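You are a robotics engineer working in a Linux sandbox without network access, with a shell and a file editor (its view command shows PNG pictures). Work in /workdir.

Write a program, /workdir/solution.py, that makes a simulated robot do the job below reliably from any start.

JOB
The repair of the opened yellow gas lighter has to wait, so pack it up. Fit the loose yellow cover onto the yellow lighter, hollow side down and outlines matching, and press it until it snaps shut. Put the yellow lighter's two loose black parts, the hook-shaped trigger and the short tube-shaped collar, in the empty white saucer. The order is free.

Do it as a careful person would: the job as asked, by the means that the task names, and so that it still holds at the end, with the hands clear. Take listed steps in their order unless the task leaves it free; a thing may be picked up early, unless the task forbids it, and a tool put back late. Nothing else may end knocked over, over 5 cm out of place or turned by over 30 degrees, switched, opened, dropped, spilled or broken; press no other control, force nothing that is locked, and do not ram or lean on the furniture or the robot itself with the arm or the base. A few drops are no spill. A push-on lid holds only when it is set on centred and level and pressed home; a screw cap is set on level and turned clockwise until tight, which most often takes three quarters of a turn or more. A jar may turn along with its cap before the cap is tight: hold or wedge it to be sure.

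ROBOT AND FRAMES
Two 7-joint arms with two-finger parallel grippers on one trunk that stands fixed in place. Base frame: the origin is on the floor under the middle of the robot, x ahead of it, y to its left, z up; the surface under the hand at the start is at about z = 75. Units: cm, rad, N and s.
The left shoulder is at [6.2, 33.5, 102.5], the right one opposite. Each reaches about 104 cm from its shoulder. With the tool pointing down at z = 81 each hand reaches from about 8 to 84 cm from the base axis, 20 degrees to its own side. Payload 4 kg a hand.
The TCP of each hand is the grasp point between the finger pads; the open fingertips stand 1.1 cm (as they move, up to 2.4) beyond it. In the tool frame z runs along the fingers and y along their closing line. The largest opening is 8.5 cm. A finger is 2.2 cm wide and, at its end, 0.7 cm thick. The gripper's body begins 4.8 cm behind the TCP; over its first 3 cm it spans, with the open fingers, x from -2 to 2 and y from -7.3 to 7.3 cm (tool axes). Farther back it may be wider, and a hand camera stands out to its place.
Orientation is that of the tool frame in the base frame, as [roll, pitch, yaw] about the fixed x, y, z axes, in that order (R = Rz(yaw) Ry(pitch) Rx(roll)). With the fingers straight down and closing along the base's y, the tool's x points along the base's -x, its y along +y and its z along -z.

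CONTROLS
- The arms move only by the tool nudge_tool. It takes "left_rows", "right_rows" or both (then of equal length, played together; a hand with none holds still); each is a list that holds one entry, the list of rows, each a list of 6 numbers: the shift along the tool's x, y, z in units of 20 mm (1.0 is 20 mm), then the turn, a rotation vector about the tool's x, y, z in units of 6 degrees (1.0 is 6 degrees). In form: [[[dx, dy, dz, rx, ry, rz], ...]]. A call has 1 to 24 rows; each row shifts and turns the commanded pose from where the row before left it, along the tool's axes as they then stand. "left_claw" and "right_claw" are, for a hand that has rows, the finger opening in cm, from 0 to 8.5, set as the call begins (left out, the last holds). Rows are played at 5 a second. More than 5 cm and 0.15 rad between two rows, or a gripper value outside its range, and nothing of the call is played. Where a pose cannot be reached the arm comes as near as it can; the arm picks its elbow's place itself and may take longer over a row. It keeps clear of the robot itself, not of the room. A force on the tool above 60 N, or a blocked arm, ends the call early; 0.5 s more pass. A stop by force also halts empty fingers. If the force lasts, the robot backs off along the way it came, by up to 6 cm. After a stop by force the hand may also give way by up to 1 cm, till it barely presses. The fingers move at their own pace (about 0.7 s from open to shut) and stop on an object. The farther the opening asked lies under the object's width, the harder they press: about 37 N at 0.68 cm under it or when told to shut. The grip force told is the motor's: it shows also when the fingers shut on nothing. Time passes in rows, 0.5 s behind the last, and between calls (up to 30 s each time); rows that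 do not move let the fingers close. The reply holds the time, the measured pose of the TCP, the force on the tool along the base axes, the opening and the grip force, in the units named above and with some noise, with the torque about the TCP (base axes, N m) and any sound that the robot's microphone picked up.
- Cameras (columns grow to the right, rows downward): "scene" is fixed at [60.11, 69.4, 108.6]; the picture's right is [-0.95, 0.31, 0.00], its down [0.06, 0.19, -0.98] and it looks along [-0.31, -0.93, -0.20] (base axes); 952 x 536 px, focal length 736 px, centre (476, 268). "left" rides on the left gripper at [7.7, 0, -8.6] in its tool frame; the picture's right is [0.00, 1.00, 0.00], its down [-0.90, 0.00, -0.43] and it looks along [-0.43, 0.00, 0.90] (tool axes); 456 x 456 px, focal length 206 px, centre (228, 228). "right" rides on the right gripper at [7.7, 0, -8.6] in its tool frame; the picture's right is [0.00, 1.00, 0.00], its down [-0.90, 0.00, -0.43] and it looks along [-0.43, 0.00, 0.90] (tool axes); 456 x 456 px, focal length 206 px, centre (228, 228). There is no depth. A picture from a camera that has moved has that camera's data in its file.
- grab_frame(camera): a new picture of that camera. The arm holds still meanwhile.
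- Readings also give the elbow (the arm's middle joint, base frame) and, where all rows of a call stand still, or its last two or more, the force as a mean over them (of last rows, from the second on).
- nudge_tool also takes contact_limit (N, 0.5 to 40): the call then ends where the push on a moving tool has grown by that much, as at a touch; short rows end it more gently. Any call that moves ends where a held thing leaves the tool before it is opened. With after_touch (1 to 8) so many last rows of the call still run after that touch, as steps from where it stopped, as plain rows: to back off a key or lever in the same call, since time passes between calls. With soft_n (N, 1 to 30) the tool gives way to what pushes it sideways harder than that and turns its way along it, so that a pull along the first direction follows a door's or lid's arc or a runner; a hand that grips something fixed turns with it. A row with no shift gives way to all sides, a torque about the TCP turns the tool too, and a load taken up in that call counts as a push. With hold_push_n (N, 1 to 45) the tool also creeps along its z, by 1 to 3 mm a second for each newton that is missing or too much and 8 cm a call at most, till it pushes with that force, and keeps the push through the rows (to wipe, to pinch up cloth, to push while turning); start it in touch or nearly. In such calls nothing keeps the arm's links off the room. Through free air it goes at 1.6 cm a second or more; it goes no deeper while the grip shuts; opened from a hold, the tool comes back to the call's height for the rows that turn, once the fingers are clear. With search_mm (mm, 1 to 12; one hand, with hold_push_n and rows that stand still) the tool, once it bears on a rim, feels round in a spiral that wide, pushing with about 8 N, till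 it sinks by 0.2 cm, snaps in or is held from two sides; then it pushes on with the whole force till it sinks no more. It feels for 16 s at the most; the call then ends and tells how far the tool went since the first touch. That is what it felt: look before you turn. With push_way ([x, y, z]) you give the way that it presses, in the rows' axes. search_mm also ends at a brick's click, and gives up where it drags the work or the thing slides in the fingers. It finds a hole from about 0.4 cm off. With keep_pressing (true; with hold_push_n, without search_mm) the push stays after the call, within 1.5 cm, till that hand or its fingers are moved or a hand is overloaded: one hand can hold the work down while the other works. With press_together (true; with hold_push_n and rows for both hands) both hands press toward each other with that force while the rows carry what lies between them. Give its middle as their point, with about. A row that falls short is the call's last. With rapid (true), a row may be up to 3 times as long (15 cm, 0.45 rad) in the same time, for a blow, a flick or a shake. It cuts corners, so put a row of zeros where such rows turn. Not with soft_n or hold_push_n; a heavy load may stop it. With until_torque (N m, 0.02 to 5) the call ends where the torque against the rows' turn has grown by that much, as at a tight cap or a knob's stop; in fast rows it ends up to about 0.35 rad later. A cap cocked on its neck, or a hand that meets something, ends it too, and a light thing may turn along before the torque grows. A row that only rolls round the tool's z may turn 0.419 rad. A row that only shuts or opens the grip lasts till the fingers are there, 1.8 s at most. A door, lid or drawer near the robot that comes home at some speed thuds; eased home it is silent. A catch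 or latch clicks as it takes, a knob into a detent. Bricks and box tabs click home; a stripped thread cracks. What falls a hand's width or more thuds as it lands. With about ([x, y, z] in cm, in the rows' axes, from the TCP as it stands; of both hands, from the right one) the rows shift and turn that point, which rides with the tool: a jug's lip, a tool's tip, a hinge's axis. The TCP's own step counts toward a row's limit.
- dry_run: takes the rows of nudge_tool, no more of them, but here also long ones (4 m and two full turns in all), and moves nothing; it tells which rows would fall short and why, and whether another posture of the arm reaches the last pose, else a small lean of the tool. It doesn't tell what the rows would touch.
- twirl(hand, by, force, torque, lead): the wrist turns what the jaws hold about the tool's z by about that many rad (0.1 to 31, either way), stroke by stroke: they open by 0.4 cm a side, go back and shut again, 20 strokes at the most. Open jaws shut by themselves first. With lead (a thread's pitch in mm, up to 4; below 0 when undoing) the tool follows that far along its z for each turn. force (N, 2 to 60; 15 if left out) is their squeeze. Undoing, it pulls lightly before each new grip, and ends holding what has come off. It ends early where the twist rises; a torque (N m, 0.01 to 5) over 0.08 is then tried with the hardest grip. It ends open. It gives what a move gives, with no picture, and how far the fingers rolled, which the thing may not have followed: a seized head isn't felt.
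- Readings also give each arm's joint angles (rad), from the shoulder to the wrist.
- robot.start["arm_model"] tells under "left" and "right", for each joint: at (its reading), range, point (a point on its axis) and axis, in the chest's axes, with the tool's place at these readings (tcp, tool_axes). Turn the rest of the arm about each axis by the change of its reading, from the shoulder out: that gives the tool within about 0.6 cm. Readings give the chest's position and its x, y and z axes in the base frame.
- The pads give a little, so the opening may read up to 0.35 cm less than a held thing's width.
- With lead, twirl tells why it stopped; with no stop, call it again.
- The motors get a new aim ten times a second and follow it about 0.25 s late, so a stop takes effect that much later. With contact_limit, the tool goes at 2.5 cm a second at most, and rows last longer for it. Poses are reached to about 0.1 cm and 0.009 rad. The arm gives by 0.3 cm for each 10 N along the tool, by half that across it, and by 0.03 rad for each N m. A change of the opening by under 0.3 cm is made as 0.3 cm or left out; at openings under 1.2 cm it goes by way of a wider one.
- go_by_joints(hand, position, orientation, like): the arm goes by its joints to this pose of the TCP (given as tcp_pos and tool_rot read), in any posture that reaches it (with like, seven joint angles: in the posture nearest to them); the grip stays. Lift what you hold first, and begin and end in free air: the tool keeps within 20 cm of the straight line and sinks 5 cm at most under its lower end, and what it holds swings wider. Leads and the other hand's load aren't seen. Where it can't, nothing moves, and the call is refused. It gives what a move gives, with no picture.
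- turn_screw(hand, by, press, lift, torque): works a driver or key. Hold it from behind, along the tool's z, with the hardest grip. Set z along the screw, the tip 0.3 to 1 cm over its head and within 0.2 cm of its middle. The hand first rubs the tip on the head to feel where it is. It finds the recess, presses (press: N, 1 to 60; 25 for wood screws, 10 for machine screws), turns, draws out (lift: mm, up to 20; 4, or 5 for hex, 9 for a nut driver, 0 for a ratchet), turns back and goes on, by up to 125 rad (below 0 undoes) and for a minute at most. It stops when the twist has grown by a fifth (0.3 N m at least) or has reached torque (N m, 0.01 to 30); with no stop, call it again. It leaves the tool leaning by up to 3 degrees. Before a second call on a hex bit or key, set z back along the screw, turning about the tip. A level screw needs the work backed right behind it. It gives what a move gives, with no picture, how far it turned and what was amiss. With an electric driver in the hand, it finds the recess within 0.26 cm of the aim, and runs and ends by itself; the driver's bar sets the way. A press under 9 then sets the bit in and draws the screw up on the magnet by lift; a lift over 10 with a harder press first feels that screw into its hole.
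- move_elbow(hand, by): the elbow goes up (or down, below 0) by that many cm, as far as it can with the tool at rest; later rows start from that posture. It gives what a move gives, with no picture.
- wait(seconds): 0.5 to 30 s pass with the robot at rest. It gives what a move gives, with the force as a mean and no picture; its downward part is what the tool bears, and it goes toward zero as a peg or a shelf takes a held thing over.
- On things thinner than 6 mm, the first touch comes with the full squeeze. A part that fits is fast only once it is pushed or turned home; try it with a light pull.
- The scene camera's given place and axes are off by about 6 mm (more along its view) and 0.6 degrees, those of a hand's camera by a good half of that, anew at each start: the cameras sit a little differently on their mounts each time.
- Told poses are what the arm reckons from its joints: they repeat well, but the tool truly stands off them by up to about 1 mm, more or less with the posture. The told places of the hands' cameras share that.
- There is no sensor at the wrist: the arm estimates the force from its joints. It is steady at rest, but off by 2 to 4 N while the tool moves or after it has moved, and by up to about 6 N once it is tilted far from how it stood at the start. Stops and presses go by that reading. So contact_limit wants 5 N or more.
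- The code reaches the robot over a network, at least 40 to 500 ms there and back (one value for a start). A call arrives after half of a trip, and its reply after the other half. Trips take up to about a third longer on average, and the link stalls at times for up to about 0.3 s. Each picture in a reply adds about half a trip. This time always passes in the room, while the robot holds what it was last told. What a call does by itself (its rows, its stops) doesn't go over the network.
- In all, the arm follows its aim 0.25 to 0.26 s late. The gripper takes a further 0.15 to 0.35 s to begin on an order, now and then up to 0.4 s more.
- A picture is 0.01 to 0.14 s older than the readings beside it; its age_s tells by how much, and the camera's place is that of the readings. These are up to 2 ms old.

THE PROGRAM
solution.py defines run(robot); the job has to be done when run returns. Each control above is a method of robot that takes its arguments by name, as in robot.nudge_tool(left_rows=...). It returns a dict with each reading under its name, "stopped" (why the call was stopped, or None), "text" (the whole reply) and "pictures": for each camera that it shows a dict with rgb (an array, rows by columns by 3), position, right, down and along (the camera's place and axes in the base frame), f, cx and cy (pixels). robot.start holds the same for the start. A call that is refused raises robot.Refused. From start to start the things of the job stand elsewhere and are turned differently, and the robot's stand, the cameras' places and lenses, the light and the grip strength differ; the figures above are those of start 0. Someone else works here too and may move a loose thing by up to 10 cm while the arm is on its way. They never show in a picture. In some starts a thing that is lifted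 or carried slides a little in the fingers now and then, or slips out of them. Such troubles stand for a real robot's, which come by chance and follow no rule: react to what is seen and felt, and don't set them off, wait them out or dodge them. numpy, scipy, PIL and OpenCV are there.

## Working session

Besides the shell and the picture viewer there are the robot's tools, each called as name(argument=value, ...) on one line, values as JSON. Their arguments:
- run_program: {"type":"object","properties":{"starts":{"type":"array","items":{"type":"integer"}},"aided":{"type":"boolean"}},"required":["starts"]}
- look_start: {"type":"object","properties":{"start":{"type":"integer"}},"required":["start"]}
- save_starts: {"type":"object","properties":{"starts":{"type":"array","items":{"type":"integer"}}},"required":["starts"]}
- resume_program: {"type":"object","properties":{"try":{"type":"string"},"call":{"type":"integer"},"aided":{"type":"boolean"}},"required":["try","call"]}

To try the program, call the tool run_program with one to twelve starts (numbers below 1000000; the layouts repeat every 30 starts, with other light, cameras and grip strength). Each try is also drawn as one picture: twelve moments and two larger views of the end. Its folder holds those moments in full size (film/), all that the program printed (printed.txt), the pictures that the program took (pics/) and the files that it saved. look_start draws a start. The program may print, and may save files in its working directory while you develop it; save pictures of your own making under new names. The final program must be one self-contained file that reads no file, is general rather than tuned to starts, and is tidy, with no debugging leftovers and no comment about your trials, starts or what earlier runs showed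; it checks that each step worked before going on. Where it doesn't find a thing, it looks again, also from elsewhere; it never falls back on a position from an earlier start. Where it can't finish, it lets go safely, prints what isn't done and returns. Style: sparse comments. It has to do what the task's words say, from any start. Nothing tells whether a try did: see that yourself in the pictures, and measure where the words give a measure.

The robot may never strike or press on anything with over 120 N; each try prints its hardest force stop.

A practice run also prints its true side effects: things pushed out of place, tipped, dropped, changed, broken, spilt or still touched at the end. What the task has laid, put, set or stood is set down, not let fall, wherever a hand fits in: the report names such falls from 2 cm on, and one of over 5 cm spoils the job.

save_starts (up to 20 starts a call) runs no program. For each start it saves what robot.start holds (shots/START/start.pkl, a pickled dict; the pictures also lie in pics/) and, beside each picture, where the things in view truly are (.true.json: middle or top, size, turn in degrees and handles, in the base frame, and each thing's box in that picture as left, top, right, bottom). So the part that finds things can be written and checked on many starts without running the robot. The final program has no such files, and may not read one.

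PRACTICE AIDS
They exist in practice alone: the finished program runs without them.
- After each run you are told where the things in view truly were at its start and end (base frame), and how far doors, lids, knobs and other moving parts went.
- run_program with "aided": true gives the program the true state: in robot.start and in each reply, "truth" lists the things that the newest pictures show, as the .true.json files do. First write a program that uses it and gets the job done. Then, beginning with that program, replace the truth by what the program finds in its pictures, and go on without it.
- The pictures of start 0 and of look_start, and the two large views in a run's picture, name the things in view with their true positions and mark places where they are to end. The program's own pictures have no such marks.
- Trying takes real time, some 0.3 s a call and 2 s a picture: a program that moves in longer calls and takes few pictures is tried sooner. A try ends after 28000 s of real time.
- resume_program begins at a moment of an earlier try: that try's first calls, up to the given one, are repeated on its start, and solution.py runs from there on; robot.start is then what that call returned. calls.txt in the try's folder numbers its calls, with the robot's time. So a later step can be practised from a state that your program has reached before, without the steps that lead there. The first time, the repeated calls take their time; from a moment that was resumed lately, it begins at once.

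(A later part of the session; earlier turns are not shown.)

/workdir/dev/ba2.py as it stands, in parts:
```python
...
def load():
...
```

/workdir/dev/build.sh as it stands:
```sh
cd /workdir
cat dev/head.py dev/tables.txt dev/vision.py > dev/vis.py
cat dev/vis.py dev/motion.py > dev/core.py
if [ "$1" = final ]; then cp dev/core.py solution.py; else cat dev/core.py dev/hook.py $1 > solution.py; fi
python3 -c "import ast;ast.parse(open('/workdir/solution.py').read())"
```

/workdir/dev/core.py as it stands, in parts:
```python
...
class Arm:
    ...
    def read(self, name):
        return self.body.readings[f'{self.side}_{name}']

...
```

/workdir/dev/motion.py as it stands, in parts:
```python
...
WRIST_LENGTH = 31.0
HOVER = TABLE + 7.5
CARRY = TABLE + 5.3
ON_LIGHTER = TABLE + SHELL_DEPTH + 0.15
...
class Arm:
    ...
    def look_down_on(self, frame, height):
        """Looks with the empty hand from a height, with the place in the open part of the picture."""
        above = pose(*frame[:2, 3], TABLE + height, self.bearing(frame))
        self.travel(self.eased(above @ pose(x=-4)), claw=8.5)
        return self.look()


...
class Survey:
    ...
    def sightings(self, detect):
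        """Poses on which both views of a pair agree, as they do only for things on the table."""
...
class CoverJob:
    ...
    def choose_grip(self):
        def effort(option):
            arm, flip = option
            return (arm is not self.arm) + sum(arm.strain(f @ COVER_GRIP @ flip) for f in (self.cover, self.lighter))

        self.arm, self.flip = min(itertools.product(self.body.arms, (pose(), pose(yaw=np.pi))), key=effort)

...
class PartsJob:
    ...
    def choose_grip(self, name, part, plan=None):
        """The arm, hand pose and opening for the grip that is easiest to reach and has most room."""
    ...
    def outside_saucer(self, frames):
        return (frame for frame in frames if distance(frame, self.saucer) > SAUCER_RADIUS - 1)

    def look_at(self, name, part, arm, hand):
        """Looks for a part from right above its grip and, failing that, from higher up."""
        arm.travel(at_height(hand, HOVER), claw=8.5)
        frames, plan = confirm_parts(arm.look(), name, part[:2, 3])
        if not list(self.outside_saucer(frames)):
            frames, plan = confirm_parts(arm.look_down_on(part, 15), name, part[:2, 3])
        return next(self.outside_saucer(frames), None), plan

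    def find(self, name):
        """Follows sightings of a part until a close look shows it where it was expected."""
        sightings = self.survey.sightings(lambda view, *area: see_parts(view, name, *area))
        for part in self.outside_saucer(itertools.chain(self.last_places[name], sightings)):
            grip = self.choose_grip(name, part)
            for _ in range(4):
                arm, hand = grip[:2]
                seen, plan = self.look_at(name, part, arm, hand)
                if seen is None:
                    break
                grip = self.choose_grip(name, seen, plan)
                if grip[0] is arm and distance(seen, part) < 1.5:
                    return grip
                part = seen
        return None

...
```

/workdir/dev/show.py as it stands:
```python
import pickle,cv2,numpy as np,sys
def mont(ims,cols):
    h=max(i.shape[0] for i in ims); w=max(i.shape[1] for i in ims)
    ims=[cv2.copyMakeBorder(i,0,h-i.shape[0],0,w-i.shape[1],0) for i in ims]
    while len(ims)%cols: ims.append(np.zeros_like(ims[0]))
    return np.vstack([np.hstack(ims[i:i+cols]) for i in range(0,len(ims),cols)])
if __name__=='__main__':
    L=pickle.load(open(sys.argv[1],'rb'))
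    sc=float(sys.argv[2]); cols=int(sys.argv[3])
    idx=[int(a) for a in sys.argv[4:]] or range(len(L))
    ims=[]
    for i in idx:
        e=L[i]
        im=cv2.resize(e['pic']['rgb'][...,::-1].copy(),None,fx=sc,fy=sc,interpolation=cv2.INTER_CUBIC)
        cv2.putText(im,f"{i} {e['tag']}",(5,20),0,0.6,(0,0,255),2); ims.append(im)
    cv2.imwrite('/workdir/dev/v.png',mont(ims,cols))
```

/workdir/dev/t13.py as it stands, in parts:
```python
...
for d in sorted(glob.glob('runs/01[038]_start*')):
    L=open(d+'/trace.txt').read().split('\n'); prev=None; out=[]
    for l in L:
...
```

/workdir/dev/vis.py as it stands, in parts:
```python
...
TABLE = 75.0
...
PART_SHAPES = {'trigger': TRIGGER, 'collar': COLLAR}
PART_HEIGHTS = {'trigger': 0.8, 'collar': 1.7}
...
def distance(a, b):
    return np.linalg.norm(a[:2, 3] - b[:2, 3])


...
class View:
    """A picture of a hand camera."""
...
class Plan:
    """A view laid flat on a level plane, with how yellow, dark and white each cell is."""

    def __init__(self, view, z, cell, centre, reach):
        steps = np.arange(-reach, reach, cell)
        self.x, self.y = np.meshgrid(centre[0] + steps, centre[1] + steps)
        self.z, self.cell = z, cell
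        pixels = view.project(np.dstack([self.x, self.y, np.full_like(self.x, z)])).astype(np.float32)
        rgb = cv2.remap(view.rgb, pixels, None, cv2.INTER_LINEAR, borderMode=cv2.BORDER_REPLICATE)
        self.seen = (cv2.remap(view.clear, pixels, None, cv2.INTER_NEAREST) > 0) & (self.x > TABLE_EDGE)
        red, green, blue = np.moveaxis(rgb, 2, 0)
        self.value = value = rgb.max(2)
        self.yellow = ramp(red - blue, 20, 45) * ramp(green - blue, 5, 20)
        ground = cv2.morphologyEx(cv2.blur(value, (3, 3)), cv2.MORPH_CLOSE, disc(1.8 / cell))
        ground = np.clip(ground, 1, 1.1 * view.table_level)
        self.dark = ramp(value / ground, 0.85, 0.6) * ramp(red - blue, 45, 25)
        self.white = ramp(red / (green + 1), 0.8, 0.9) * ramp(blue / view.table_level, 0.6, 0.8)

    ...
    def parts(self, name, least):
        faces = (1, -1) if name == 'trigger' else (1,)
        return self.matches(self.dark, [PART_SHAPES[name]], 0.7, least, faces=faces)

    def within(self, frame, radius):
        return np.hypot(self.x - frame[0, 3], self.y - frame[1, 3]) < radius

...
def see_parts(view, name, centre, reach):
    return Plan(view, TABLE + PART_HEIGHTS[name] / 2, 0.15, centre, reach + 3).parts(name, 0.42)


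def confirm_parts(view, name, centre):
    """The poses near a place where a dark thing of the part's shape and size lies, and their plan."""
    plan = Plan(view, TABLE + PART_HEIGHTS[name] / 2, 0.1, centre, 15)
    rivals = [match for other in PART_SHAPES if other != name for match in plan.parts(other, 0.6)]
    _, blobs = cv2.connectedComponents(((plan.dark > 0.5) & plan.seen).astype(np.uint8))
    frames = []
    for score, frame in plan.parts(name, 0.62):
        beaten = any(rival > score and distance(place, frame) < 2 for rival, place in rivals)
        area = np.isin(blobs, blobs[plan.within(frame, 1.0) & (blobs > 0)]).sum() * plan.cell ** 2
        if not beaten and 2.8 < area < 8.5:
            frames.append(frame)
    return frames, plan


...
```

run_program(starts=[15,6,17,9], aided=true)

```text
start 15: the program ran to its end; ended at 52 s after 25 calls; force stops 0; side effects: none; picture: runs/019_start15/film.png
truly, at the start (base frame, cm): gas lighter middle [43.1, 20.5, 75.7], turned 0.0 degrees; lighter trigger middle [43.9, -9.7, 75.4], turned -13.0 degrees; parts saucer middle [39.2, -25.1, 76.0], turned -110.0 degrees; lighter collar middle [74.0, 8.4, 75.9], turned -174.0 degrees; lighter cover middle [42.5, 33.7, 75.5], turned -90.0 degrees; tape roll middle [67.2, 44.5, 76.3], turned -70.0 degrees; ignition wire middle [40.5, 20.8, 76.1]; gas hose middle [39.8, 20.5, 75.6]; yellow lighter igniter button middle [37.7, 21.1, 75.9], slid to -0.0 (shut 0.0, open 0.4); yellow lighter gas lever middle [36.6, 20.1, 76.1], slid to -0.0 (shut 0.0, open 0.4); can cap middle [80.0, -33.0, 91.1], turned 110.0 degrees; yellow lighter flame lever middle [35.7, 18.8, 75.9], turned to 0.0 degrees (shut -14.0, open 14.0); nozzle insulator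 middle [63.7, 14.5, 75.4], turned -62.0 degrees; lace mat middle [70.0, 20.0, 75.0], its own corners [[57.6, 37.3, 75.0], [57.6, 2.6, 75.0], [82.4, 2.6, 75.0], [82.4, 37.3, 75.0]], 100% lying open; small screwdriver middle [67.5, 9.3, 75.8], turned 51.0 degrees; tweezers middle [60.5, 57.6, 75.4], turned -8.0 degrees
truly, at the end (base frame, cm): gas lighter middle [43.1, 20.5, 75.7], turned 0.0 degrees; lighter trigger middle [43.9, -9.7, 75.4], turned -13.0 degrees; parts saucer middle [39.2, -25.1, 76.0], turned -110.0 degrees; lighter collar middle [74.0, 8.4, 75.9], turned -174.0 degrees; candle snuffer middle [58.6, -41.7, 76.6], turned -78.0 degrees; sponge middle [68.0, -46.0, 76.6]; spray bottle middle [76.0, -58.5, 88.5], turned -70.0 degrees; can cap middle [80.0, -33.0, 91.1], turned 110.0 degrees; lighter cover middle [42.5, 33.7, 75.5], turned -90.0 degrees; butane can middle [80.0, -33.0, 82.8], turned 110.0 degrees; ignition wire middle [40.5, 20.8, 76.1]; tweezers middle [60.5, 57.6, 75.4], turned -8.0 degrees; tweezer arm middle [60.0, 58.1, 75.4], turned to -0.0 degrees (shut 0.0, open 4.0); pliers middle [59.8, 66.2, 75.8], turned -22.0 degrees; tape roll middle [67.2, 44.5, 76.3], turned -70.0 degrees
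truly, parts that move: yellow lighter igniter button slides from 0 (shut) to 4 (open) mm: -0 at the start, -0 to -0 on the way, -0 at the end; yellow lighter gas lever slides from 0 (shut) to 4 (open) mm: -0 at the start, -0 to -0 on the way, -0 at the end; yellow lighter flame lever turns from -14 (shut) to 14 (open) degrees: 0 at the start, 0 to 0 on the way, 0 at the end; tweezer arm turns from 0 (shut) to 4 (open) degrees: -0 at the start, -0 to -0 on the way, -0 at the end; kitchen scale tare button slides from 0 (shut) to 2 (open) mm: -0 at the start, -0 to -0 on the way, -0 at the end

start 6: the program ran to its end; ended at 46 s after 21 calls; force stops 0; side effects: none; picture: runs/019_start6/film.png
truly, at the start (base frame, cm): gas lighter middle [41.3, 9.2, 75.7], turned 13.0 degrees; lighter trigger middle [44.7, -1.7, 75.4], turned -108.0 degrees; parts saucer middle [40.2, -14.5, 76.0], turned -11.0 degrees; lighter collar middle [74.0, -1.6, 75.9], turned -174.0 degrees; lighter cover middle [42.5, 23.7, 75.5], turned -90.0 degrees; ignition wire middle [38.7, 8.9, 76.1]; gas hose middle [38.0, 8.4, 75.6]; spare screw middle [66.5, 26.4, 75.2], turned -133.0 degrees; yellow lighter gas lever middle [35.0, 7.4, 76.1], slid to -0.0 (shut 0.0, open 0.4); yellow lighter flame lever middle [34.4, 5.9, 75.9], turned to 0.0 degrees (shut -14.0, open 14.0); tape roll middle [67.2, 34.5, 76.3], turned -70.0 degrees; small screwdriver middle [67.5, -0.7, 75.8], turned 51.0 degrees; nozzle insulator middle [63.7, 4.5, 75.4], turned -62.0 degrees; lace mat middle [70.0, 10.0, 75.0], its own corners [[57.6, 27.3, 75.0], [57.6, -7.4, 75.0], [82.4, -7.4, 75.0], [82.4, 27.3, 75.0]], 100% lying open; tweezers middle [60.5, 47.6, 75.4], turned -8.0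 degrees; tweezer arm middle [60.0, 48.1, 75.4], turned to -0.0 degrees (shut 0.0, open 4.0)
truly, at the end (base frame, cm): gas lighter middle [41.3, 9.2, 75.7], turned 13.0 degrees; lighter trigger middle [44.7, -1.7, 75.4], turned -108.0 degrees; parts saucer middle [40.2, -14.5, 76.0], turned -11.0 degrees; lighter collar middle [74.0, -1.6, 75.9], turned -174.0 degrees; candle snuffer middle [58.6, -51.7, 76.6], turned -78.0 degrees; sponge middle [68.0, -56.0, 76.6]; spray bottle middle [76.0, -68.5, 88.5], turned -70.0 degrees; butane can middle [80.0, -43.0, 82.8], turned 110.0 degrees; lighter cover middle [42.5, 23.7, 75.5], turned -90.0 degrees
truly, parts that move: yellow lighter gas lever slides from 0 (shut) to 4 (open) mm: -0 at the start, -0 to -0 on the way, -0 at the end; yellow lighter flame lever turns from -14 (shut) to 14 (open) degrees: 0 at the start, 0 to 0 on the way, 0 at the end; tweezer arm turns from 0 (shut) to 4 (open) degrees: -0 at the start, -0 to -0 on the way, -0 at the end; kitchen scale tare button slides from 0 (shut) to 2 (open) mm: -0 at the start, -0 to -0 on the way, -0 at the end

start 17: the program ran to its end; ended at 42 s after 23 calls; force stops 0; side effects: none; picture: runs/019_start17/film.png
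truly, at the start (base frame, cm): gas lighter middle [38.1, 15.5, 75.7], turned 0.0 degrees; lighter trigger middle [29.0, 5.4, 75.4], turned 126.0 degrees; parts saucer middle [30.6, -25.5, 76.0], turned 165.0 degrees; lighter collar middle [69.0, 3.4, 75.9], turned -174.0 degrees; small screwdriver middle [62.5, 4.3, 75.8], turned 51.0 degrees; lighter cover middle [37.5, 28.7, 75.5], turned -90.0 degrees; ignition wire middle [35.5, 15.8, 76.1]; gas hose middle [34.8, 15.5, 75.6]; yellow lighter igniter button middle [32.7, 16.1, 75.9], slid to -0.0 (shut 0.0, open 0.4); nozzle insulator middle [58.7, 9.5, 75.4], turned -62.0 degrees; tape roll middle [62.2, 39.5, 76.3], turned -70.0 degrees; yellow lighter gas lever middle [31.6, 15.1, 76.1], slid to -0.0 (shut 0.0, open 0.4); yellow lighter flame lever middle [30.7, 13.8, 75.9], turned to 0.0 degrees (shut -14.0, open 14.0); lace mat middle [65.0, 15.0, 75.0], its own corners [[52.6, 32.3, 75.0], [52.6, -2.4, 75.0], [77.4, -2.4, 75.0], [77.4, 32.3, 75.0]], 100% lying open; can cap middle [75.0, -38.0, 91.1], turned 110.0 degrees; tweezers middle [55.5, 52.6, 75.4], turned -8.0 degrees
truly, at the end (base frame, cm): gas lighter middle [38.1, 15.5, 75.7], turned 0.0 degrees; lighter trigger middle [29.0, 5.4, 75.4], turned 126.0 degrees; parts saucer middle [30.6, -25.5, 76.0], turned 165.0 degrees; lighter collar middle [69.0, 3.4, 75.9], turned -174.0 degrees; candle snuffer middle [53.6, -46.7, 76.6], turned -78.0 degrees; sponge middle [63.0, -51.0, 76.6]; spray bottle middle [71.0, -63.5, 88.5], turned -70.0 degrees; can cap middle [75.0, -38.0, 91.1], turned 110.0 degrees; butane can middle [75.0, -38.0, 82.8], turned 110.0 degrees; lighter cover middle [37.5, 28.7, 75.5], turned -90.0 degrees; tweezers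 middle [55.5, 52.6, 75.4], turned -8.0 degrees; tweezer arm middle [55.0, 53.1, 75.4], turned to -0.0 degrees (shut 0.0, open 4.0); tape roll middle [62.2, 39.5, 76.3], turned -70.0 degrees; ignition wire middle [35.5, 15.8, 76.1]; gas hose middle [34.8, 15.5, 75.6]; yellow lighter flame lever middle [30.7, 13.8, 75.9], turned to 0.0 degrees (shut -14.0, open 14.0)
truly, parts that move: yellow lighter igniter button slides from 0 (shut) to 4 (open) mm: -0 at the start, -0 to -0 on the way, -0 at the end; yellow lighter gas lever slides from 0 (shut) to 4 (open) mm: -0 at the start, -0 to -0 on the way, -0 at the end; yellow lighter flame lever turns from -14 (shut) to 14 (open) degrees: 0 at the start, 0 to 0 on the way, 0 at the end; tweezer arm turns from 0 (shut) to 4 (open) degrees: -0 at the start, -0 to -0 on the way, -0 at the end; kitchen scale tare button slides from 0 (shut) to 2 (open) mm: -0 at the start, -0 to -0 on the way, -0 at the end

start 9: the program ran to its end; ended at 36 s after 21 calls; force stops 0; side effects: none; picture: runs/019_start9/film.png
truly, at the start (base frame, cm): gas lighter middle [48.1, 5.5, 75.7], turned 0.0 degrees; lighter trigger middle [53.3, -7.2, 75.4], turned 35.0 degrees; parts saucer middle [47.3, -23.6, 76.0], turned 62.0 degrees; lighter collar middle [79.0, -6.6, 75.9], turned -174.0 degrees; lighter cover middle [47.5, 18.7, 75.5], turned -90.0 degrees; ignition wire middle [45.5, 5.8, 76.1]; gas hose middle [44.8, 5.5, 75.6]; yellow lighter igniter button middle [42.7, 6.1, 75.9], slid to -0.0 (shut 0.0, open 0.4); yellow lighter gas lever middle [41.6, 5.1, 76.1], slid to -0.0 (shut 0.0, open 0.4); yellow lighter flame lever middle [40.7, 3.8, 75.9], turned to 0.0 degrees (shut -14.0, open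 14.0); tape roll middle [72.2, 29.5, 76.3], turned -70.0 degrees; lace mat middle [75.0, 5.0, 75.0], its own corners [[62.6, 22.3, 75.0], [62.6, -12.4, 75.0], [87.4, -12.4, 75.0], [87.4, 22.3, 75.0]], 100% lying open; tweezers middle [65.5, 42.6, 75.4], turned -8.0 degrees; small screwdriver middle [72.5, -5.7, 75.8], turned 51.0 degrees; tweezer arm middle [65.0, 43.1, 75.4], turned to -0.0 degrees (shut 0.0, open 4.0); tape tile middle [78.5, 37.5, 75.1], turned -82.0 degrees
truly, at the end (base frame, cm): gas lighter middle [48.1, 5.5, 75.7], turned 0.0 degrees; lighter trigger middle [53.3, -7.2, 75.4], turned 35.0 degrees; parts saucer middle [47.3, -23.6, 76.0], turned 62.0 degrees; lighter collar middle [79.0, -6.6, 75.9], turned -174.0 degrees; candle snuffer middle [63.6, -56.7, 76.6], turned -78.0 degrees; sponge middle [73.0, -61.0, 76.6]; spray bottle middle [81.0, -73.5, 88.5], turned -70.0 degrees; butane can middle [85.0, -48.0, 82.8], turned 110.0 degrees; pliers middle [64.8, 51.2, 75.8], turned -22.0 degrees; lighter cover middle [47.5, 18.7, 75.5], turned -90.0 degrees; tweezers middle [65.5, 42.6, 75.4], turned -8.0 degrees; tweezer arm middle [65.0, 43.1, 75.4], turned to -0.0 degrees (shut 0.0, open 4.0); kitchen scale middle [100.0, -65.0, 75.9], turned -98.0 degrees
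truly, parts that move: yellow lighter igniter button slides from 0 (shut) to 4 (open) mm: -0 at the start, -0 to -0 on the way, -0 at the end; yellow lighter gas lever slides from 0 (shut) to 4 (open) mm: -0 at the start, -0 to -0 on the way, -0 at the end; yellow lighter flame lever turns from -14 (shut) to 14 (open) degrees: 0 at the start, 0 to 0 on the way, 0 at the end; tweezer arm turns from 0 (shut) to 4 (open) degrees: -0 at the start, -0 to -0 on the way, -0 at the end; kitchen scale tare button slides from 0 (shut) to 2 (open) mm: -0 at the start, -0 to -0 on the way, -0 at the end
```

```bash
cd /workdir; cat > dev/t14.py <<'E'
import sys, pickle, glob, numpy as np
sys.path.insert(0,'dev')
from vis import *
for run in sorted(glob.glob('runs/019_*')):
    for e in pickle.load(open(run+'/log.pkl','rb')):
        v=View(e['pic'],e['opening']); p=e['place']; out=[]
        for name in PART_SHAPES:
            plan=Plan(v,TABLE+PART_HEIGHTS[name]/2,0.1,p,15)
            _,blobs=cv2.connectedComponents(((plan.dark>0.5)&plan.seen).astype(np.uint8))
            for s,f in plan.parts(name,0.4)[:3]:
                area=np.isin(blobs,blobs[plan.within(f,1.0)&(blobs>0)]).sum()*.01
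                out.append('%s %.2f d%.1f a%.1f'%(name[:2],s,np.linalg.norm(f[:2,3]-p),area))
        print(run[9:],e['name'],' | '.join(out))
E
python3 dev/t14.py; python3 dev/show.py runs/019_start15/log.pkl 0.8 4
```

```text
start15 trigger tr 0.79 d0.3 a3.9 | co 0.63 d0.7 a3.8
start15 collar tr 0.67 d0.7 a3.7 | co 0.78 d0.7 a3.6
start15 can 
start15 can 
start15 tape 
start15 edge 
start15 snuffer 
start17 trigger tr 0.86 d0.4 a4.5 | co 0.67 d0.7 a4.4
start17 collar tr 0.68 d0.1 a3.8 | co 0.79 d0.3 a3.7
start17 can 
start17 can 
start17 tape 
start17 edge tr 0.92 d10.8 a5.3 | co 0.73 d11.1 a5.2
start17 snuffer 
start6 trigger tr 0.80 d0.2 a3.9 | co 0.63 d0.6 a3.9
start6 collar tr 0.55 d0.5 a2.6 | co 0.54 d0.5 a2.5
start6 can 
start6 can 
start6 tape 
start6 edge 
start6 snuffer 
start9 trigger tr 0.82 d0.3 a4.1 | co 0.62 d0.5 a3.9
start9 collar tr 0.59 d0.1 a2.9 | co 0.61 d0.5 a2.9
start9 can 
start9 can 
start9 tape 
start9 edge 
start9 snuffer tr 0.49 d15.7 a9.8 | co 0.47 d16.3 a7.0
```

View /workdir/dev/v.png

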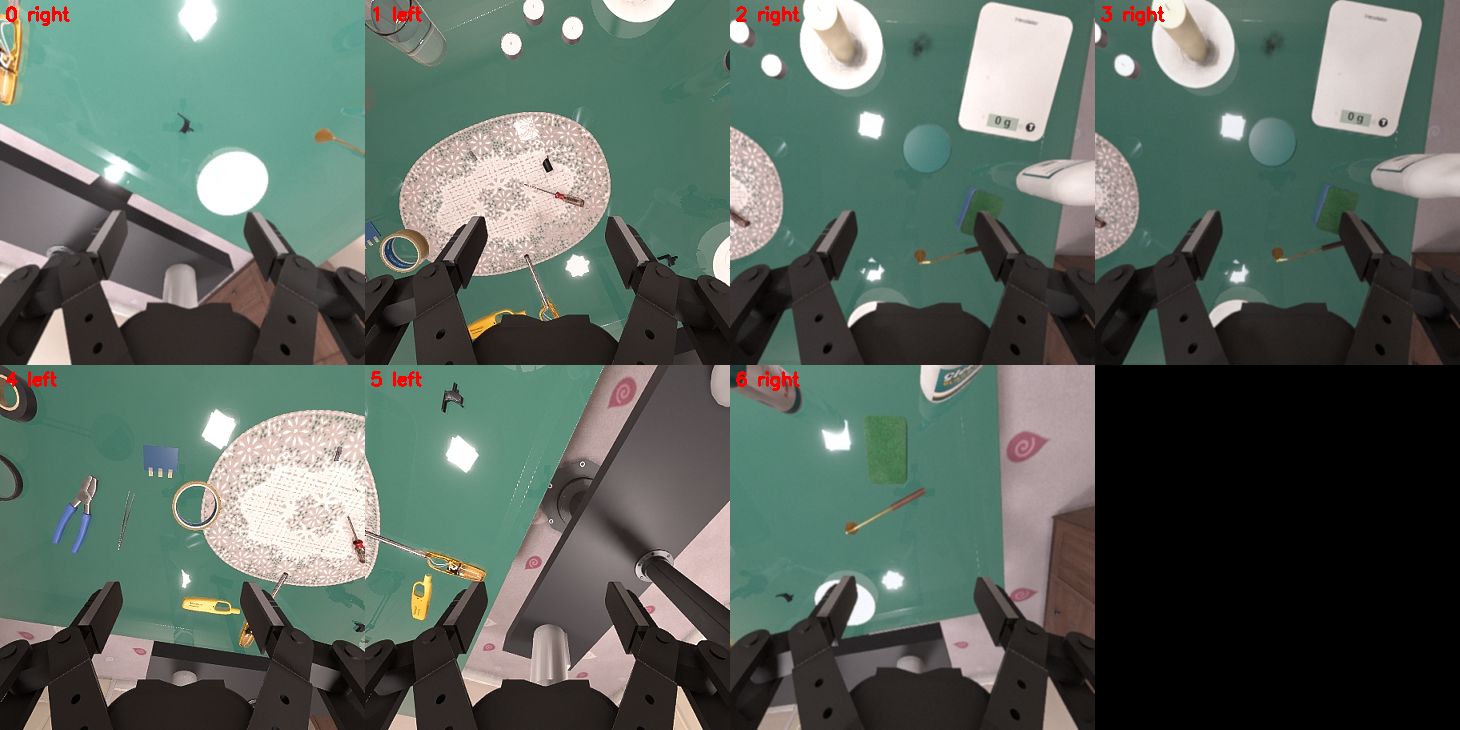

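```bash
cd /workdir; cat > dev/t15.py <<'E'
import sys, pickle, glob, re, numpy as np
sys.path.insert(0,'dev')
src=open('dev/vis.py').read()
res={}
views=[]
for run in sorted(glob.glob('runs/01[38]_*'))+['runs/010_start6','runs/010_start2']:
    T=open(run+'/trace.txt').read()
    m=re.search(r'confirm_parts \(#\d+ collar [^)]*\)\s+-> \(\(<(\S+) (\S+)',T)
    c=np.array([float(m[1]),float(m[2])])
    L=pickle.load(open(run+'/log.pkl','rb'))
    idx=[int(i) for i in re.findall(r'see_parts \(#(\d+) collar \[5',T)][:2]
    views+=[(run[5:],L[i],c) for i in idx]
for run in sorted(glob.glob('runs/019_*')):
    e=pickle.load(open(run+'/log.pkl','rb'))[1]; views.append((run[5:],e,e['place']))
for clip in (1.1,1.3,1.5,1.8):
    g={}; exec(src.replace('1.1 * view.table_level','%f * view.table_level'%clip),g)
    tr=[];fa=[]
    for n,e,c in views:
        v=g['View'](e['pic'],e['opening'])
        r=g['Plan'](v,75.85,0.15,c+(-4,10),18).parts('collar',0.1)
        tr.append(max([s for s,f in r if np.linalg.norm(f[:2,3]-c)<1.6]+[0])); fa.append(max([s for s,f in r if np.linalg.norm(f[:2,3]-c)>3]+[0]))
    print(clip,'true',np.sort(tr)[:8].round(2),'med %.2f'%np.median(tr),'false',np.sort(fa)[-5:].round(2),'med %.2f'%np.median(fa))
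E
python3 dev/t15.py
```

```text
1.1 true [0.45 0.47 0.5  0.5  0.53 0.56 0.57 0.58] med 0.64 false [0.28 0.28 0.28 0.28 0.28] med 0.18
1.3 true [0.57 0.59 0.61 0.61 0.63 0.65 0.65 0.67] med 0.72 false [0.28 0.28 0.28 0.28 0.3 ] med 0.23
1.5 true [0.66 0.67 0.68 0.69 0.71 0.72 0.74 0.74] med 0.77 false [0.43 0.45 0.47 0.5  0.54] med 0.35
1.8 true [0.73 0.75 0.77 0.78 0.79 0.79 0.8  0.8 ] med 0.83 false [0.63 0.63 0.65 0.66 0.69] med 0.56
```

```bash
cd /workdir; cat > dev/t16.py <<'E'
import sys, pickle, glob, re, numpy as np
src=open('dev/vis.py').read()
G={}
for clip in (1.1,1.3):
    g={}; exec(src.replace('1.1 * view.table_level','%f * view.table_level'%clip),g); G[clip]=g
for run in sorted(glob.glob('runs/01[38]_*')):
    T=open(run+'/trace.txt').read(); L=pickle.load(open(run+'/log.pkl','rb'))
    for i,name,c in re.findall(r'confirm_parts \(#(\d+) (\w+) \[([^]]*)\]',T):
        e=L[int(i)]; c=np.array(c.split(),float); out=[]
        for clip,g in G.items():
            v=g['View'](e['pic'],e['opening']); plan=g['Plan'](v,75+g['PART_HEIGHTS'][name]/2,0.1,c,15)
            _,blobs=g['cv2'].connectedComponents(((plan.dark>0.5)&plan.seen).astype(np.uint8))
            r=plan.parts(name,0.3); o=plan.parts('collar' if name=='trigger' else 'trigger',0.3)
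            if not r: out.append('-'); continue
            s,f=r[0]; area=np.isin(blobs,blobs[plan.within(f,1.0)&(blobs>0)]).sum()*.01
            out.append('%.2f/%.2f a%.1f (%.2f %.2f %.0f) 2nd %.2f'%(s,o[0][0] if o else 0,area,*f[:2,3],np.degrees(np.arctan2(f[1,0],f[0,0])),r[1][0] if len(r)>1 else 0))
        print(run[5:],name[:2],' | '.join(out))
E
python3 dev/t16.py
```

```text
013_start10 tr 0.90/0.75 a5.1 (38.59 0.83 -36) 2nd 0.00 | 0.90/0.75 a5.1 (38.59 0.83 -36) 2nd 0.00
013_start10 tr 0.37/0.00 a1.4 (32.09 -1.77 -30) 2nd 0.00 | 0.37/0.00 a1.4 (32.09 -1.77 -30) 2nd 0.00
013_start10 tr 0.94/0.73 a5.5 (32.09 -1.47 -30) 2nd 0.00 | 0.94/0.73 a5.5 (32.09 -1.47 -30) 2nd 0.00
013_start10 tr 0.81/0.66 a4.6 (31.99 -1.77 -30) 2nd 0.00 | 0.81/0.66 a4.6 (31.99 -1.77 -30) 2nd 0.00
013_start10 co 0.90/0.73 a4.7 (68.77 3.24 6) 2nd 0.00 | 0.92/0.73 a4.9 (68.77 3.24 6) 2nd 0.45
013_start2 tr 0.87/0.76 a4.9 (24.55 -10.83 72) 2nd 0.00 | 0.87/0.76 a4.9 (24.55 -10.83 72) 2nd 0.00
013_start2 tr 0.85/0.83 a5.9 (24.85 -20.33 78) 2nd 0.00 | 0.85/0.83 a5.9 (24.85 -20.33 78) 2nd 0.00
013_start2 tr 0.88/0.80 a5.3 (24.85 -20.33 78) 2nd 0.00 | 0.88/0.80 a5.3 (24.85 -20.33 78) 2nd 0.00
013_start2 co 0.91/0.72 a4.9 (68.95 -6.36 6) 2nd 0.44 | 0.88/0.69 a5.4 (69.05 -6.36 6) 2nd 0.52
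013_start5 tr 0.89/0.63 a5.1 (38.74 -1.66 -156) 2nd 0.46 | 0.89/0.63 a5.1 (38.74 -1.66 -156) 2nd 0.46
013_start5 tr 0.89/0.73 a4.9 (38.64 -1.66 -156) 2nd 0.00 | 0.89/0.73 a4.9 (38.64 -1.66 -156) 2nd 0.00
013_start5 co 0.91/0.73 a4.6 (73.71 -6.86 6) 2nd 0.39 | 0.92/0.73 a4.7 (73.71 -6.86 6) 2nd 0.47
013_start6 tr 0.76/0.69 a4.5 (38.70 1.80 -6) 2nd 0.31 | 0.76/0.69 a4.5 (38.70 1.80 -6) 2nd 0.31
013_start6 tr 0.49/0.50 a2.3 (38.80 1.80 -6) 2nd 0.39 | 0.49/0.50 a2.3 (38.80 1.80 -6) 2nd 0.39
013_start6 tr 0.86/0.65 a4.4 (38.40 1.70 -6) 2nd 0.48 | 0.86/0.65 a4.4 (38.40 1.70 -6) 2nd 0.49
013_start6 co 0.85/0.72 a4.0 (73.69 -1.48 6) 2nd 0.00 | 0.87/0.73 a4.2 (73.69 -1.48 6) 2nd 0.00
013_start6 co 0.83/0.72 a4.0 (74.09 -1.51 6) 2nd 0.00 | 0.87/0.73 a4.2 (74.09 -1.51 6) 2nd 0.00
013_start7 tr 0.87/0.72 a4.7 (35.12 13.34 -66) 2nd 0.52 | 0.87/0.72 a4.7 (35.12 13.34 -66) 2nd 0.52
013_start7 co 0.88/0.72 a4.4 (73.77 -6.70 6) 2nd 0.45 | 0.90/0.72 a4.5 (73.77 -6.70 6) 2nd 0.62
013_start9 tr 0.94/0.77 a6.2 (47.03 -2.81 168) 2nd 0.32 | 0.94/0.77 a6.2 (47.03 -2.81 168) 2nd 0.32
013_start9 tr 0.84/0.66 a4.6 (46.83 -2.51 168) 2nd 0.00 | 0.84/0.66 a4.6 (46.83 -2.51 168) 2nd 0.00
013_start9 co 0.81/0.69 a3.8 (79.00 -6.18 6) 2nd 0.00 | 0.84/0.71 a4.0 (79.00 -6.18 6) 2nd 0.00
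018_start13 tr 0.89/0.74 a5.0 (31.18 -8.28 -54) 2nd 0.45 | 0.89/0.74 a5.0 (31.18 -8.28 -54) 2nd 0.45
018_start13 co 0.90/0.74 a4.7 (73.53 -1.54 6) 2nd 0.47 | 0.91/0.73 a4.8 (73.53 -1.64 6) 2nd 0.53
018_start14 tr 0.92/0.75 a5.1 (44.25 -15.35 -84) 2nd 0.00 | 0.92/0.75 a5.1 (44.25 -15.35 -84) 2nd 0.00
018_start14 co 0.92/0.72 a5.2 (73.73 -16.55 6) 2nd 0.35 | 0.92/0.72 a5.2 (73.73 -16.55 6) 2nd 0.43
018_start15 tr 0.88/0.76 a5.0 (43.92 -9.70 84) 2nd 0.00 | 0.88/0.76 a5.0 (43.92 -9.70 84) 2nd 0.00
018_start15 co - | -
018_start15 co - | -
018_start15 co 0.83/0.71 a4.0 (73.67 8.45 6) 2nd 0.00 | 0.86/0.72 a4.1 (73.67 8.45 6) 2nd 0.00
018_start17 tr 0.91/0.73 a5.1 (27.10 6.36 -138) 2nd 0.00 | 0.91/0.73 a5.1 (27.10 6.36 -138) 2nd 0.00
018_start17 tr 0.86/0.68 a5.0 (24.20 7.26 -138) 2nd 0.00 | 0.86/0.68 a5.0 (24.20 7.26 -138) 2nd 0.00
018_start17 tr 0.88/0.73 a4.9 (24.20 7.26 -138) 2nd 0.00 | 0.88/0.73 a4.9 (24.20 7.26 -138) 2nd 0.00
018_start17 co 0.90/0.74 a4.5 (68.81 3.70 6) 2nd 0.36 | 0.92/0.73 a4.8 (68.81 3.70 6) 2nd 0.49
018_start18 tr 0.69/0.52 a4.2 (41.57 5.22 174) 2nd 0.00 | 0.69/0.53 a4.2 (41.57 5.22 174) 2nd 0.00
018_start18 co 0.86/0.69 a5.6 (68.67 -1.31 6) 2nd 0.46 | 0.78/0.63 a28.5 (68.77 -1.31 0) 2nd 0.46
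018_start19 tr 0.74/0.63 a4.4 (35.28 -1.90 180) 2nd 0.00 | 0.75/0.63 a4.4 (35.28 -1.90 180) 2nd 0.00
018_start19 co 0.90/0.71 a5.4 (68.67 -1.78 6) 2nd 0.43 | 0.82/0.66 a23.3 (68.77 -1.78 6) 2nd 0.44
018_start20 tr 0.87/0.71 a4.9 (47.02 -6.63 6) 2nd 0.00 | 0.87/0.71 a4.9 (47.02 -6.63 6) 2nd 0.00
018_start20 tr 0.77/0.50 a4.4 (44.72 -0.93 6) 2nd 0.00 | 0.77/0.50 a4.4 (44.72 -0.93 6) 2nd 0.00
018_start20 tr 0.81/0.61 a4.3 (44.82 -1.13 6) 2nd 0.30 | 0.81/0.61 a4.3 (44.82 -1.13 6) 2nd 0.30
018_start20 co 0.91/0.73 a4.7 (73.71 -1.43 6) 2nd 0.33 | 0.93/0.73 a4.8 (73.71 -1.43 6) 2nd 0.43
018_start22 tr 0.89/0.73 a4.9 (51.25 -0.09 150) 2nd 0.00 | 0.89/0.73 a4.9 (51.25 -0.09 150) 2nd 0.00
018_start22 co 0.81/0.70 a3.8 (78.60 -1.28 6) 2nd 0.00 | 0.84/0.71 a4.0 (78.50 -1.28 6) 2nd 0.00
```

```bash
cd /workdir; grep -nE "confirm_parts|see_saucers|parts_in_saucer" runs/018_start18/trace.txt runs/018_start19/trace.txt | cut -c1-170; python3 - <<'E'
import pickle,sys,cv2,re
sys.path.insert(0,'dev')
from show import mont
ims=[]
for r in ('018_start18','018_start19'):
    L=pickle.load(open(f'runs/{r}/log.pkl','rb')); T=open(f'runs/{r}/trace.txt').read()
    idx=[int(i) for i in re.findall(r'confirm_parts \(#(\d+)',T)]+[int(re.findall(r'parts_in_saucer \(#(\d+)',T)[-1])]
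    ims+=[L[i]['pic']['rgb'][...,::-1].copy() for i in idx]
cv2.imwrite('dev/v.png',mont(ims,3))
E
```

```text
runs/018_start18/trace.txt:93:see_saucers (#14 [35.97 23.77] 32)  -> () 
runs/018_start18/trace.txt:94:see_saucers (#13 [35.97 23.77] 32)  -> () 
runs/018_start18/trace.txt:95:see_saucers (#16 [ 36.01 -14.3 ] 32)  -> ((0.74 <30.41 -27.25 77.00 y0.0 l0.0,0.0>)) 
runs/018_start18/trace.txt:96:see_saucers (#15 [ 36.01 -14.3 ] 32)  -> ((0.98 <30.41 -27.40 77.00 y0.0 l0.0,0.0>)) 
runs/018_start18/trace.txt:97:see_saucers (#18 [53.46  1.73] 32)  -> () 
runs/018_start18/trace.txt:98:see_saucers (#17 [53.46  1.73] 32)  -> () 
runs/018_start18/trace.txt:101:see_saucers (#19 [ 30.41 -27.4 ] 12 0.65)  -> ((0.94 <30.56 -27.40 77.00 y0.0 l0.0,0.0>)) 
runs/018_start18/trace.txt:102:parts_in_saucer (#19 <30.56 -27.40 77.00 y0.0 l0.0,0.0>)  -> set() 
runs/018_start18/trace.txt:112:confirm_parts (#20 trigger [41.17  4.82])  -> ((<41.57 5.22 75.40 y174.0 l0.0,0.0>) #) 
runs/018_start18/trace.txt:124:see_saucers (#21 [ 30.56 -27.4 ] 12 0.45)  -> ((0.70 <30.41 -27.40 77.00 y0.0 l0.0,0.0>)) 
runs/018_start18/trace.txt:131:see_saucers (#22 [ 30.41 -27.4 ] 12 0.65)  -> ((0.91 <30.41 -27.40 77.00 y0.0 l0.0,0.0>)) 
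runs/018_start18/trace.txt:132:parts_in_saucer (#22 <30.41 -27.40 77.00 y0.0 l0.0,0.0>)  -> {'trigger'} 
runs/018_start18/trace.txt:158:confirm_parts (#29 collar [68.97 -1.21])  -> ((<68.67 -1.31 75.85 y6.0 l0.0,0.0>) #) 
runs/018_start18/trace.txt:170:see_saucers (#30 [ 30.41 -27.4 ] 12 0.45)  -> ((0.69 <30.41 -27.40 77.00 y0.0 l0.0,0.0>)) 
runs/018_start18/trace.txt:177:see_saucers (#31 [ 30.41 -27.4 ] 12 0.65)  -> ((0.89 <30.41 -27.40 77.00 y0.0 l0.0,0.0>)) 
runs/018_start18/trace.txt:178:parts_in_saucer (#31 <30.41 -27.40 77.00 y0.0 l0.0,0.0>)  -> {'collar', 'trigger'} 
runs/018_start19/trace.txt:93:see_saucers (#14 [36.07 23.63] 32)  -> () 
runs/018_start19/trace.txt:94:see_saucers (#13 [36.07 23.63] 32)  -> () 
runs/018_start19/trace.txt:95:see_saucers (#16 [ 36.04 -14.16] 32)  -> ((0.73 <36.59 -39.26 77.00 y0.0 l0.0,0.0>)) 
runs/018_start19/trace.txt:96:see_saucers (#15 [ 36.04 -14.16] 32)  -> ((0.76 <36.44 -39.11 77.00 y0.0 l0.0,0.0>)) 
runs/018_start19/trace.txt:97:see_saucers (#18 [53.38  1.8 ] 32)  -> () 
runs/018_start19/trace.txt:98:see_saucers (#17 [53.38  1.8 ] 32)  -> () 
runs/018_start19/trace.txt:101:see_saucers (#19 [ 36.44 -39.11] 12 0.65)  -> ((1.00 <35.99 -39.41 77.00 y0.0 l0.0,0.0>)) 
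runs/018_start19/trace.txt:102:parts_in_saucer (#19 <35.99 -39.41 77.00 y0.0 l0.0,0.0>)  -> set() 
runs/018_start19/trace.txt:112:confirm_parts (#20 trigger [35.18 -2.  ])  -> ((<35.28 -1.90 75.40 y180.0 l0.0,0.0>) #) 
runs/018_start19/trace.txt:124:see_saucers (#21 [ 35.99 -39.41] 12 0.45)  -> ((0.74 <35.99 -39.41 77.00 y0.0 l0.0,0.0>)) 
runs/018_start19/trace.txt:131:see_saucers (#22 [ 35.99 -39.41] 12 0.65)  -> ((0.98 <36.14 -39.41 77.00 y0.0 l0.0,0.0>)) 
runs/018_start19/trace.txt:132:parts_in_saucer (#22 <36.14 -39.41 77.00 y0.0 l0.0,0.0>)  -> {'trigger'} 
runs/018_start19/trace.txt:158:confirm_parts (#29 collar [68.97 -1.48])  -> ((<68.67 -1.78 75.85 y6.0 l0.0,0.0>) #) 
runs/018_start19/trace.txt:170:see_saucers (#30 [ 36.14 -39.41] 12 0.45)  -> ((0.73 <35.99 -39.41 77.00 y0.0 l0.0,0.0>)) 
runs/018_start19/trace.txt:177:see_saucers (#31 [ 35.99 -39.41] 12 0.65)  -> ((0.95 <36.14 -39.41 77.00 y0.0 l0.0,0.0>)) 
runs/018_start19/trace.txt:178:parts_in_saucer (#31 <36.14 -39.41 77.00 y0.0 l0.0,0.0>)  -> {'collar', 'trigger'} 
```

View /workdir/dev/v.png

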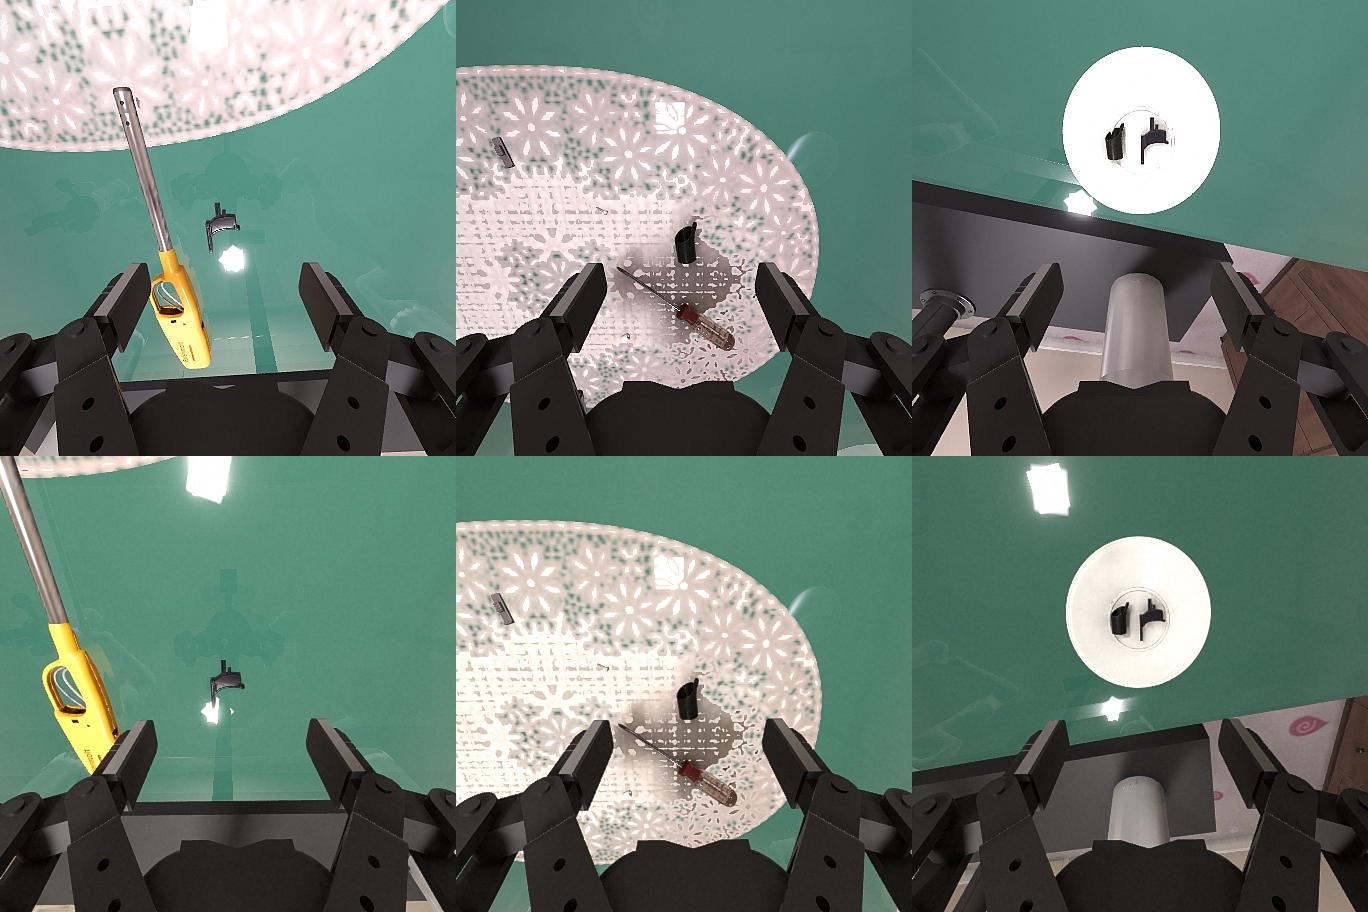

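```bash
cd /workdir; python3 - <<'E'
v=open('dev/vision.py').read()
v=v.replace('''    """A view laid flat on a level plane, with how yellow, dark and white each cell is."""

    def __init__(self, view, z, cell, centre, reach):''','''    """A view laid flat on a level plane, with how yellow, dark and white each cell is.

    Dark is measured against the ground around, which counts as at most so much brighter than the table.
    """

    def __init__(self, view, z, cell, centre, reach, brighter=1.1):''')
v=v.replace("1.1 * view.table_level","brighter * view.table_level")
v=v.replace("0.15, centre, reach + 3).parts(name, 0.42)","0.15, centre, reach + 3, brighter=1.3).parts(name, 0.45)")
v=v.replace("((plan.dark > 0.5) & plan.seen)","((plan.dark > 0.7) & plan.seen)").replace("2.8 < area < 8.5","2.5 < area < 8.5")
open('dev/vision.py','w').write(v)
m=open('dev/motion.py').read()
m=m.replace('''    def look_at(self, name, part, arm, hand):''','''    def sightings(self, name):
        """Places from the survey that hold up from high above, where a tall thing hides its own dark foot."""
        for part in self.outside_saucer(self.survey.sightings(lambda view, *area: see_parts(view, name, *area))):
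            arm = self.choose_grip(name, part)[0]
            for _ in range(3):
                found = see_parts(arm.look_down_on(part, SAFE_HEIGHT), name, part[:2, 3], 10)
                seen = min(self.outside_saucer(f for _, f in found), key=lambda f: distance(f, part), default=None)
                if seen is None:
                    break
                if distance(seen, part) < 2:
                    yield seen
                    break
                part = seen

    def look_at(self, name, part, arm, hand):''')
m=m.replace('''        sightings = self.survey.sightings(lambda view, *area: see_parts(view, name, *area))
        for part in self.outside_saucer(itertools.chain(self.last_places[name], sightings)):
''','''        for part in itertools.chain(self.outside_saucer(self.last_places[name]), self.sightings(name)):
''')
m=m.replace("HOVER = TABLE + 7.5\n","SAFE_HEIGHT = 26.0\nHOVER = TABLE + 7.5\n")
open('dev/motion.py','w').write(m)
E
sh dev/build.sh; cat > dev/t17.py <<'E'
import sys, pickle, glob, re, numpy as np
sys.path.insert(0,'dev')
from vis import *
bad=0;n=0
for run in sorted(glob.glob('runs/01[38]_*')):
    T=open(run+'/trace.txt').read(); L=pickle.load(open(run+'/log.pkl','rb'))
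    for i,name,c,r in re.findall(r'confirm_parts \(#(\d+) (\w+) \[([^]]*)\]\)\s+-> (...)',T):
        e=L[int(i)]; fr,_=confirm_parts(View(e['pic'],e['opening']),name,np.array(c.split(),float)); n+=1
        if bool(fr)!=(r=='((<'): print('diff',run,i,name,r,len(fr))
print(n)
for run in sorted(glob.glob('runs/019_*')):
    out=[]
    for e in pickle.load(open(run+'/log.pkl','rb')):
        v=View(e['pic'],e['opening']); p=e['place']
        out.append(e['name']+':'+','.join('%s%.2f/%.0f'%(name[0],s,np.linalg.norm(f[:2,3]-p)) for name in PART_SHAPES for s,f in see_parts(v,name,p,10)))
    print(run[9:],' '.join(out))
E
python3 dev/t17.py
```

```text
44
start15 trigger:t0.77/0,c0.62/1 collar:t0.69/1,c0.81/1 can: can: tape: edge: snuffer:
start17 trigger:t0.83/1,c0.67/1 collar:t0.69/0,c0.81/0 can: can: tape: edge:t0.90/11,c0.72/11 snuffer:
start6 trigger:t0.78/0,c0.62/1 collar:t0.59/0,c0.61/0 can: can: tape: edge: snuffer:
start9 trigger:t0.80/0,c0.62/1 collar:t0.62/0,c0.66/1 can: can: tape: edge: snuffer:
```

```bash
cd /workdir; sed -i 's/SAFE_HEIGHT = 26.0/SAFE_HEIGHT = 27.0/' dev/motion.py; sh dev/build.sh
```

```text
(no output)
```

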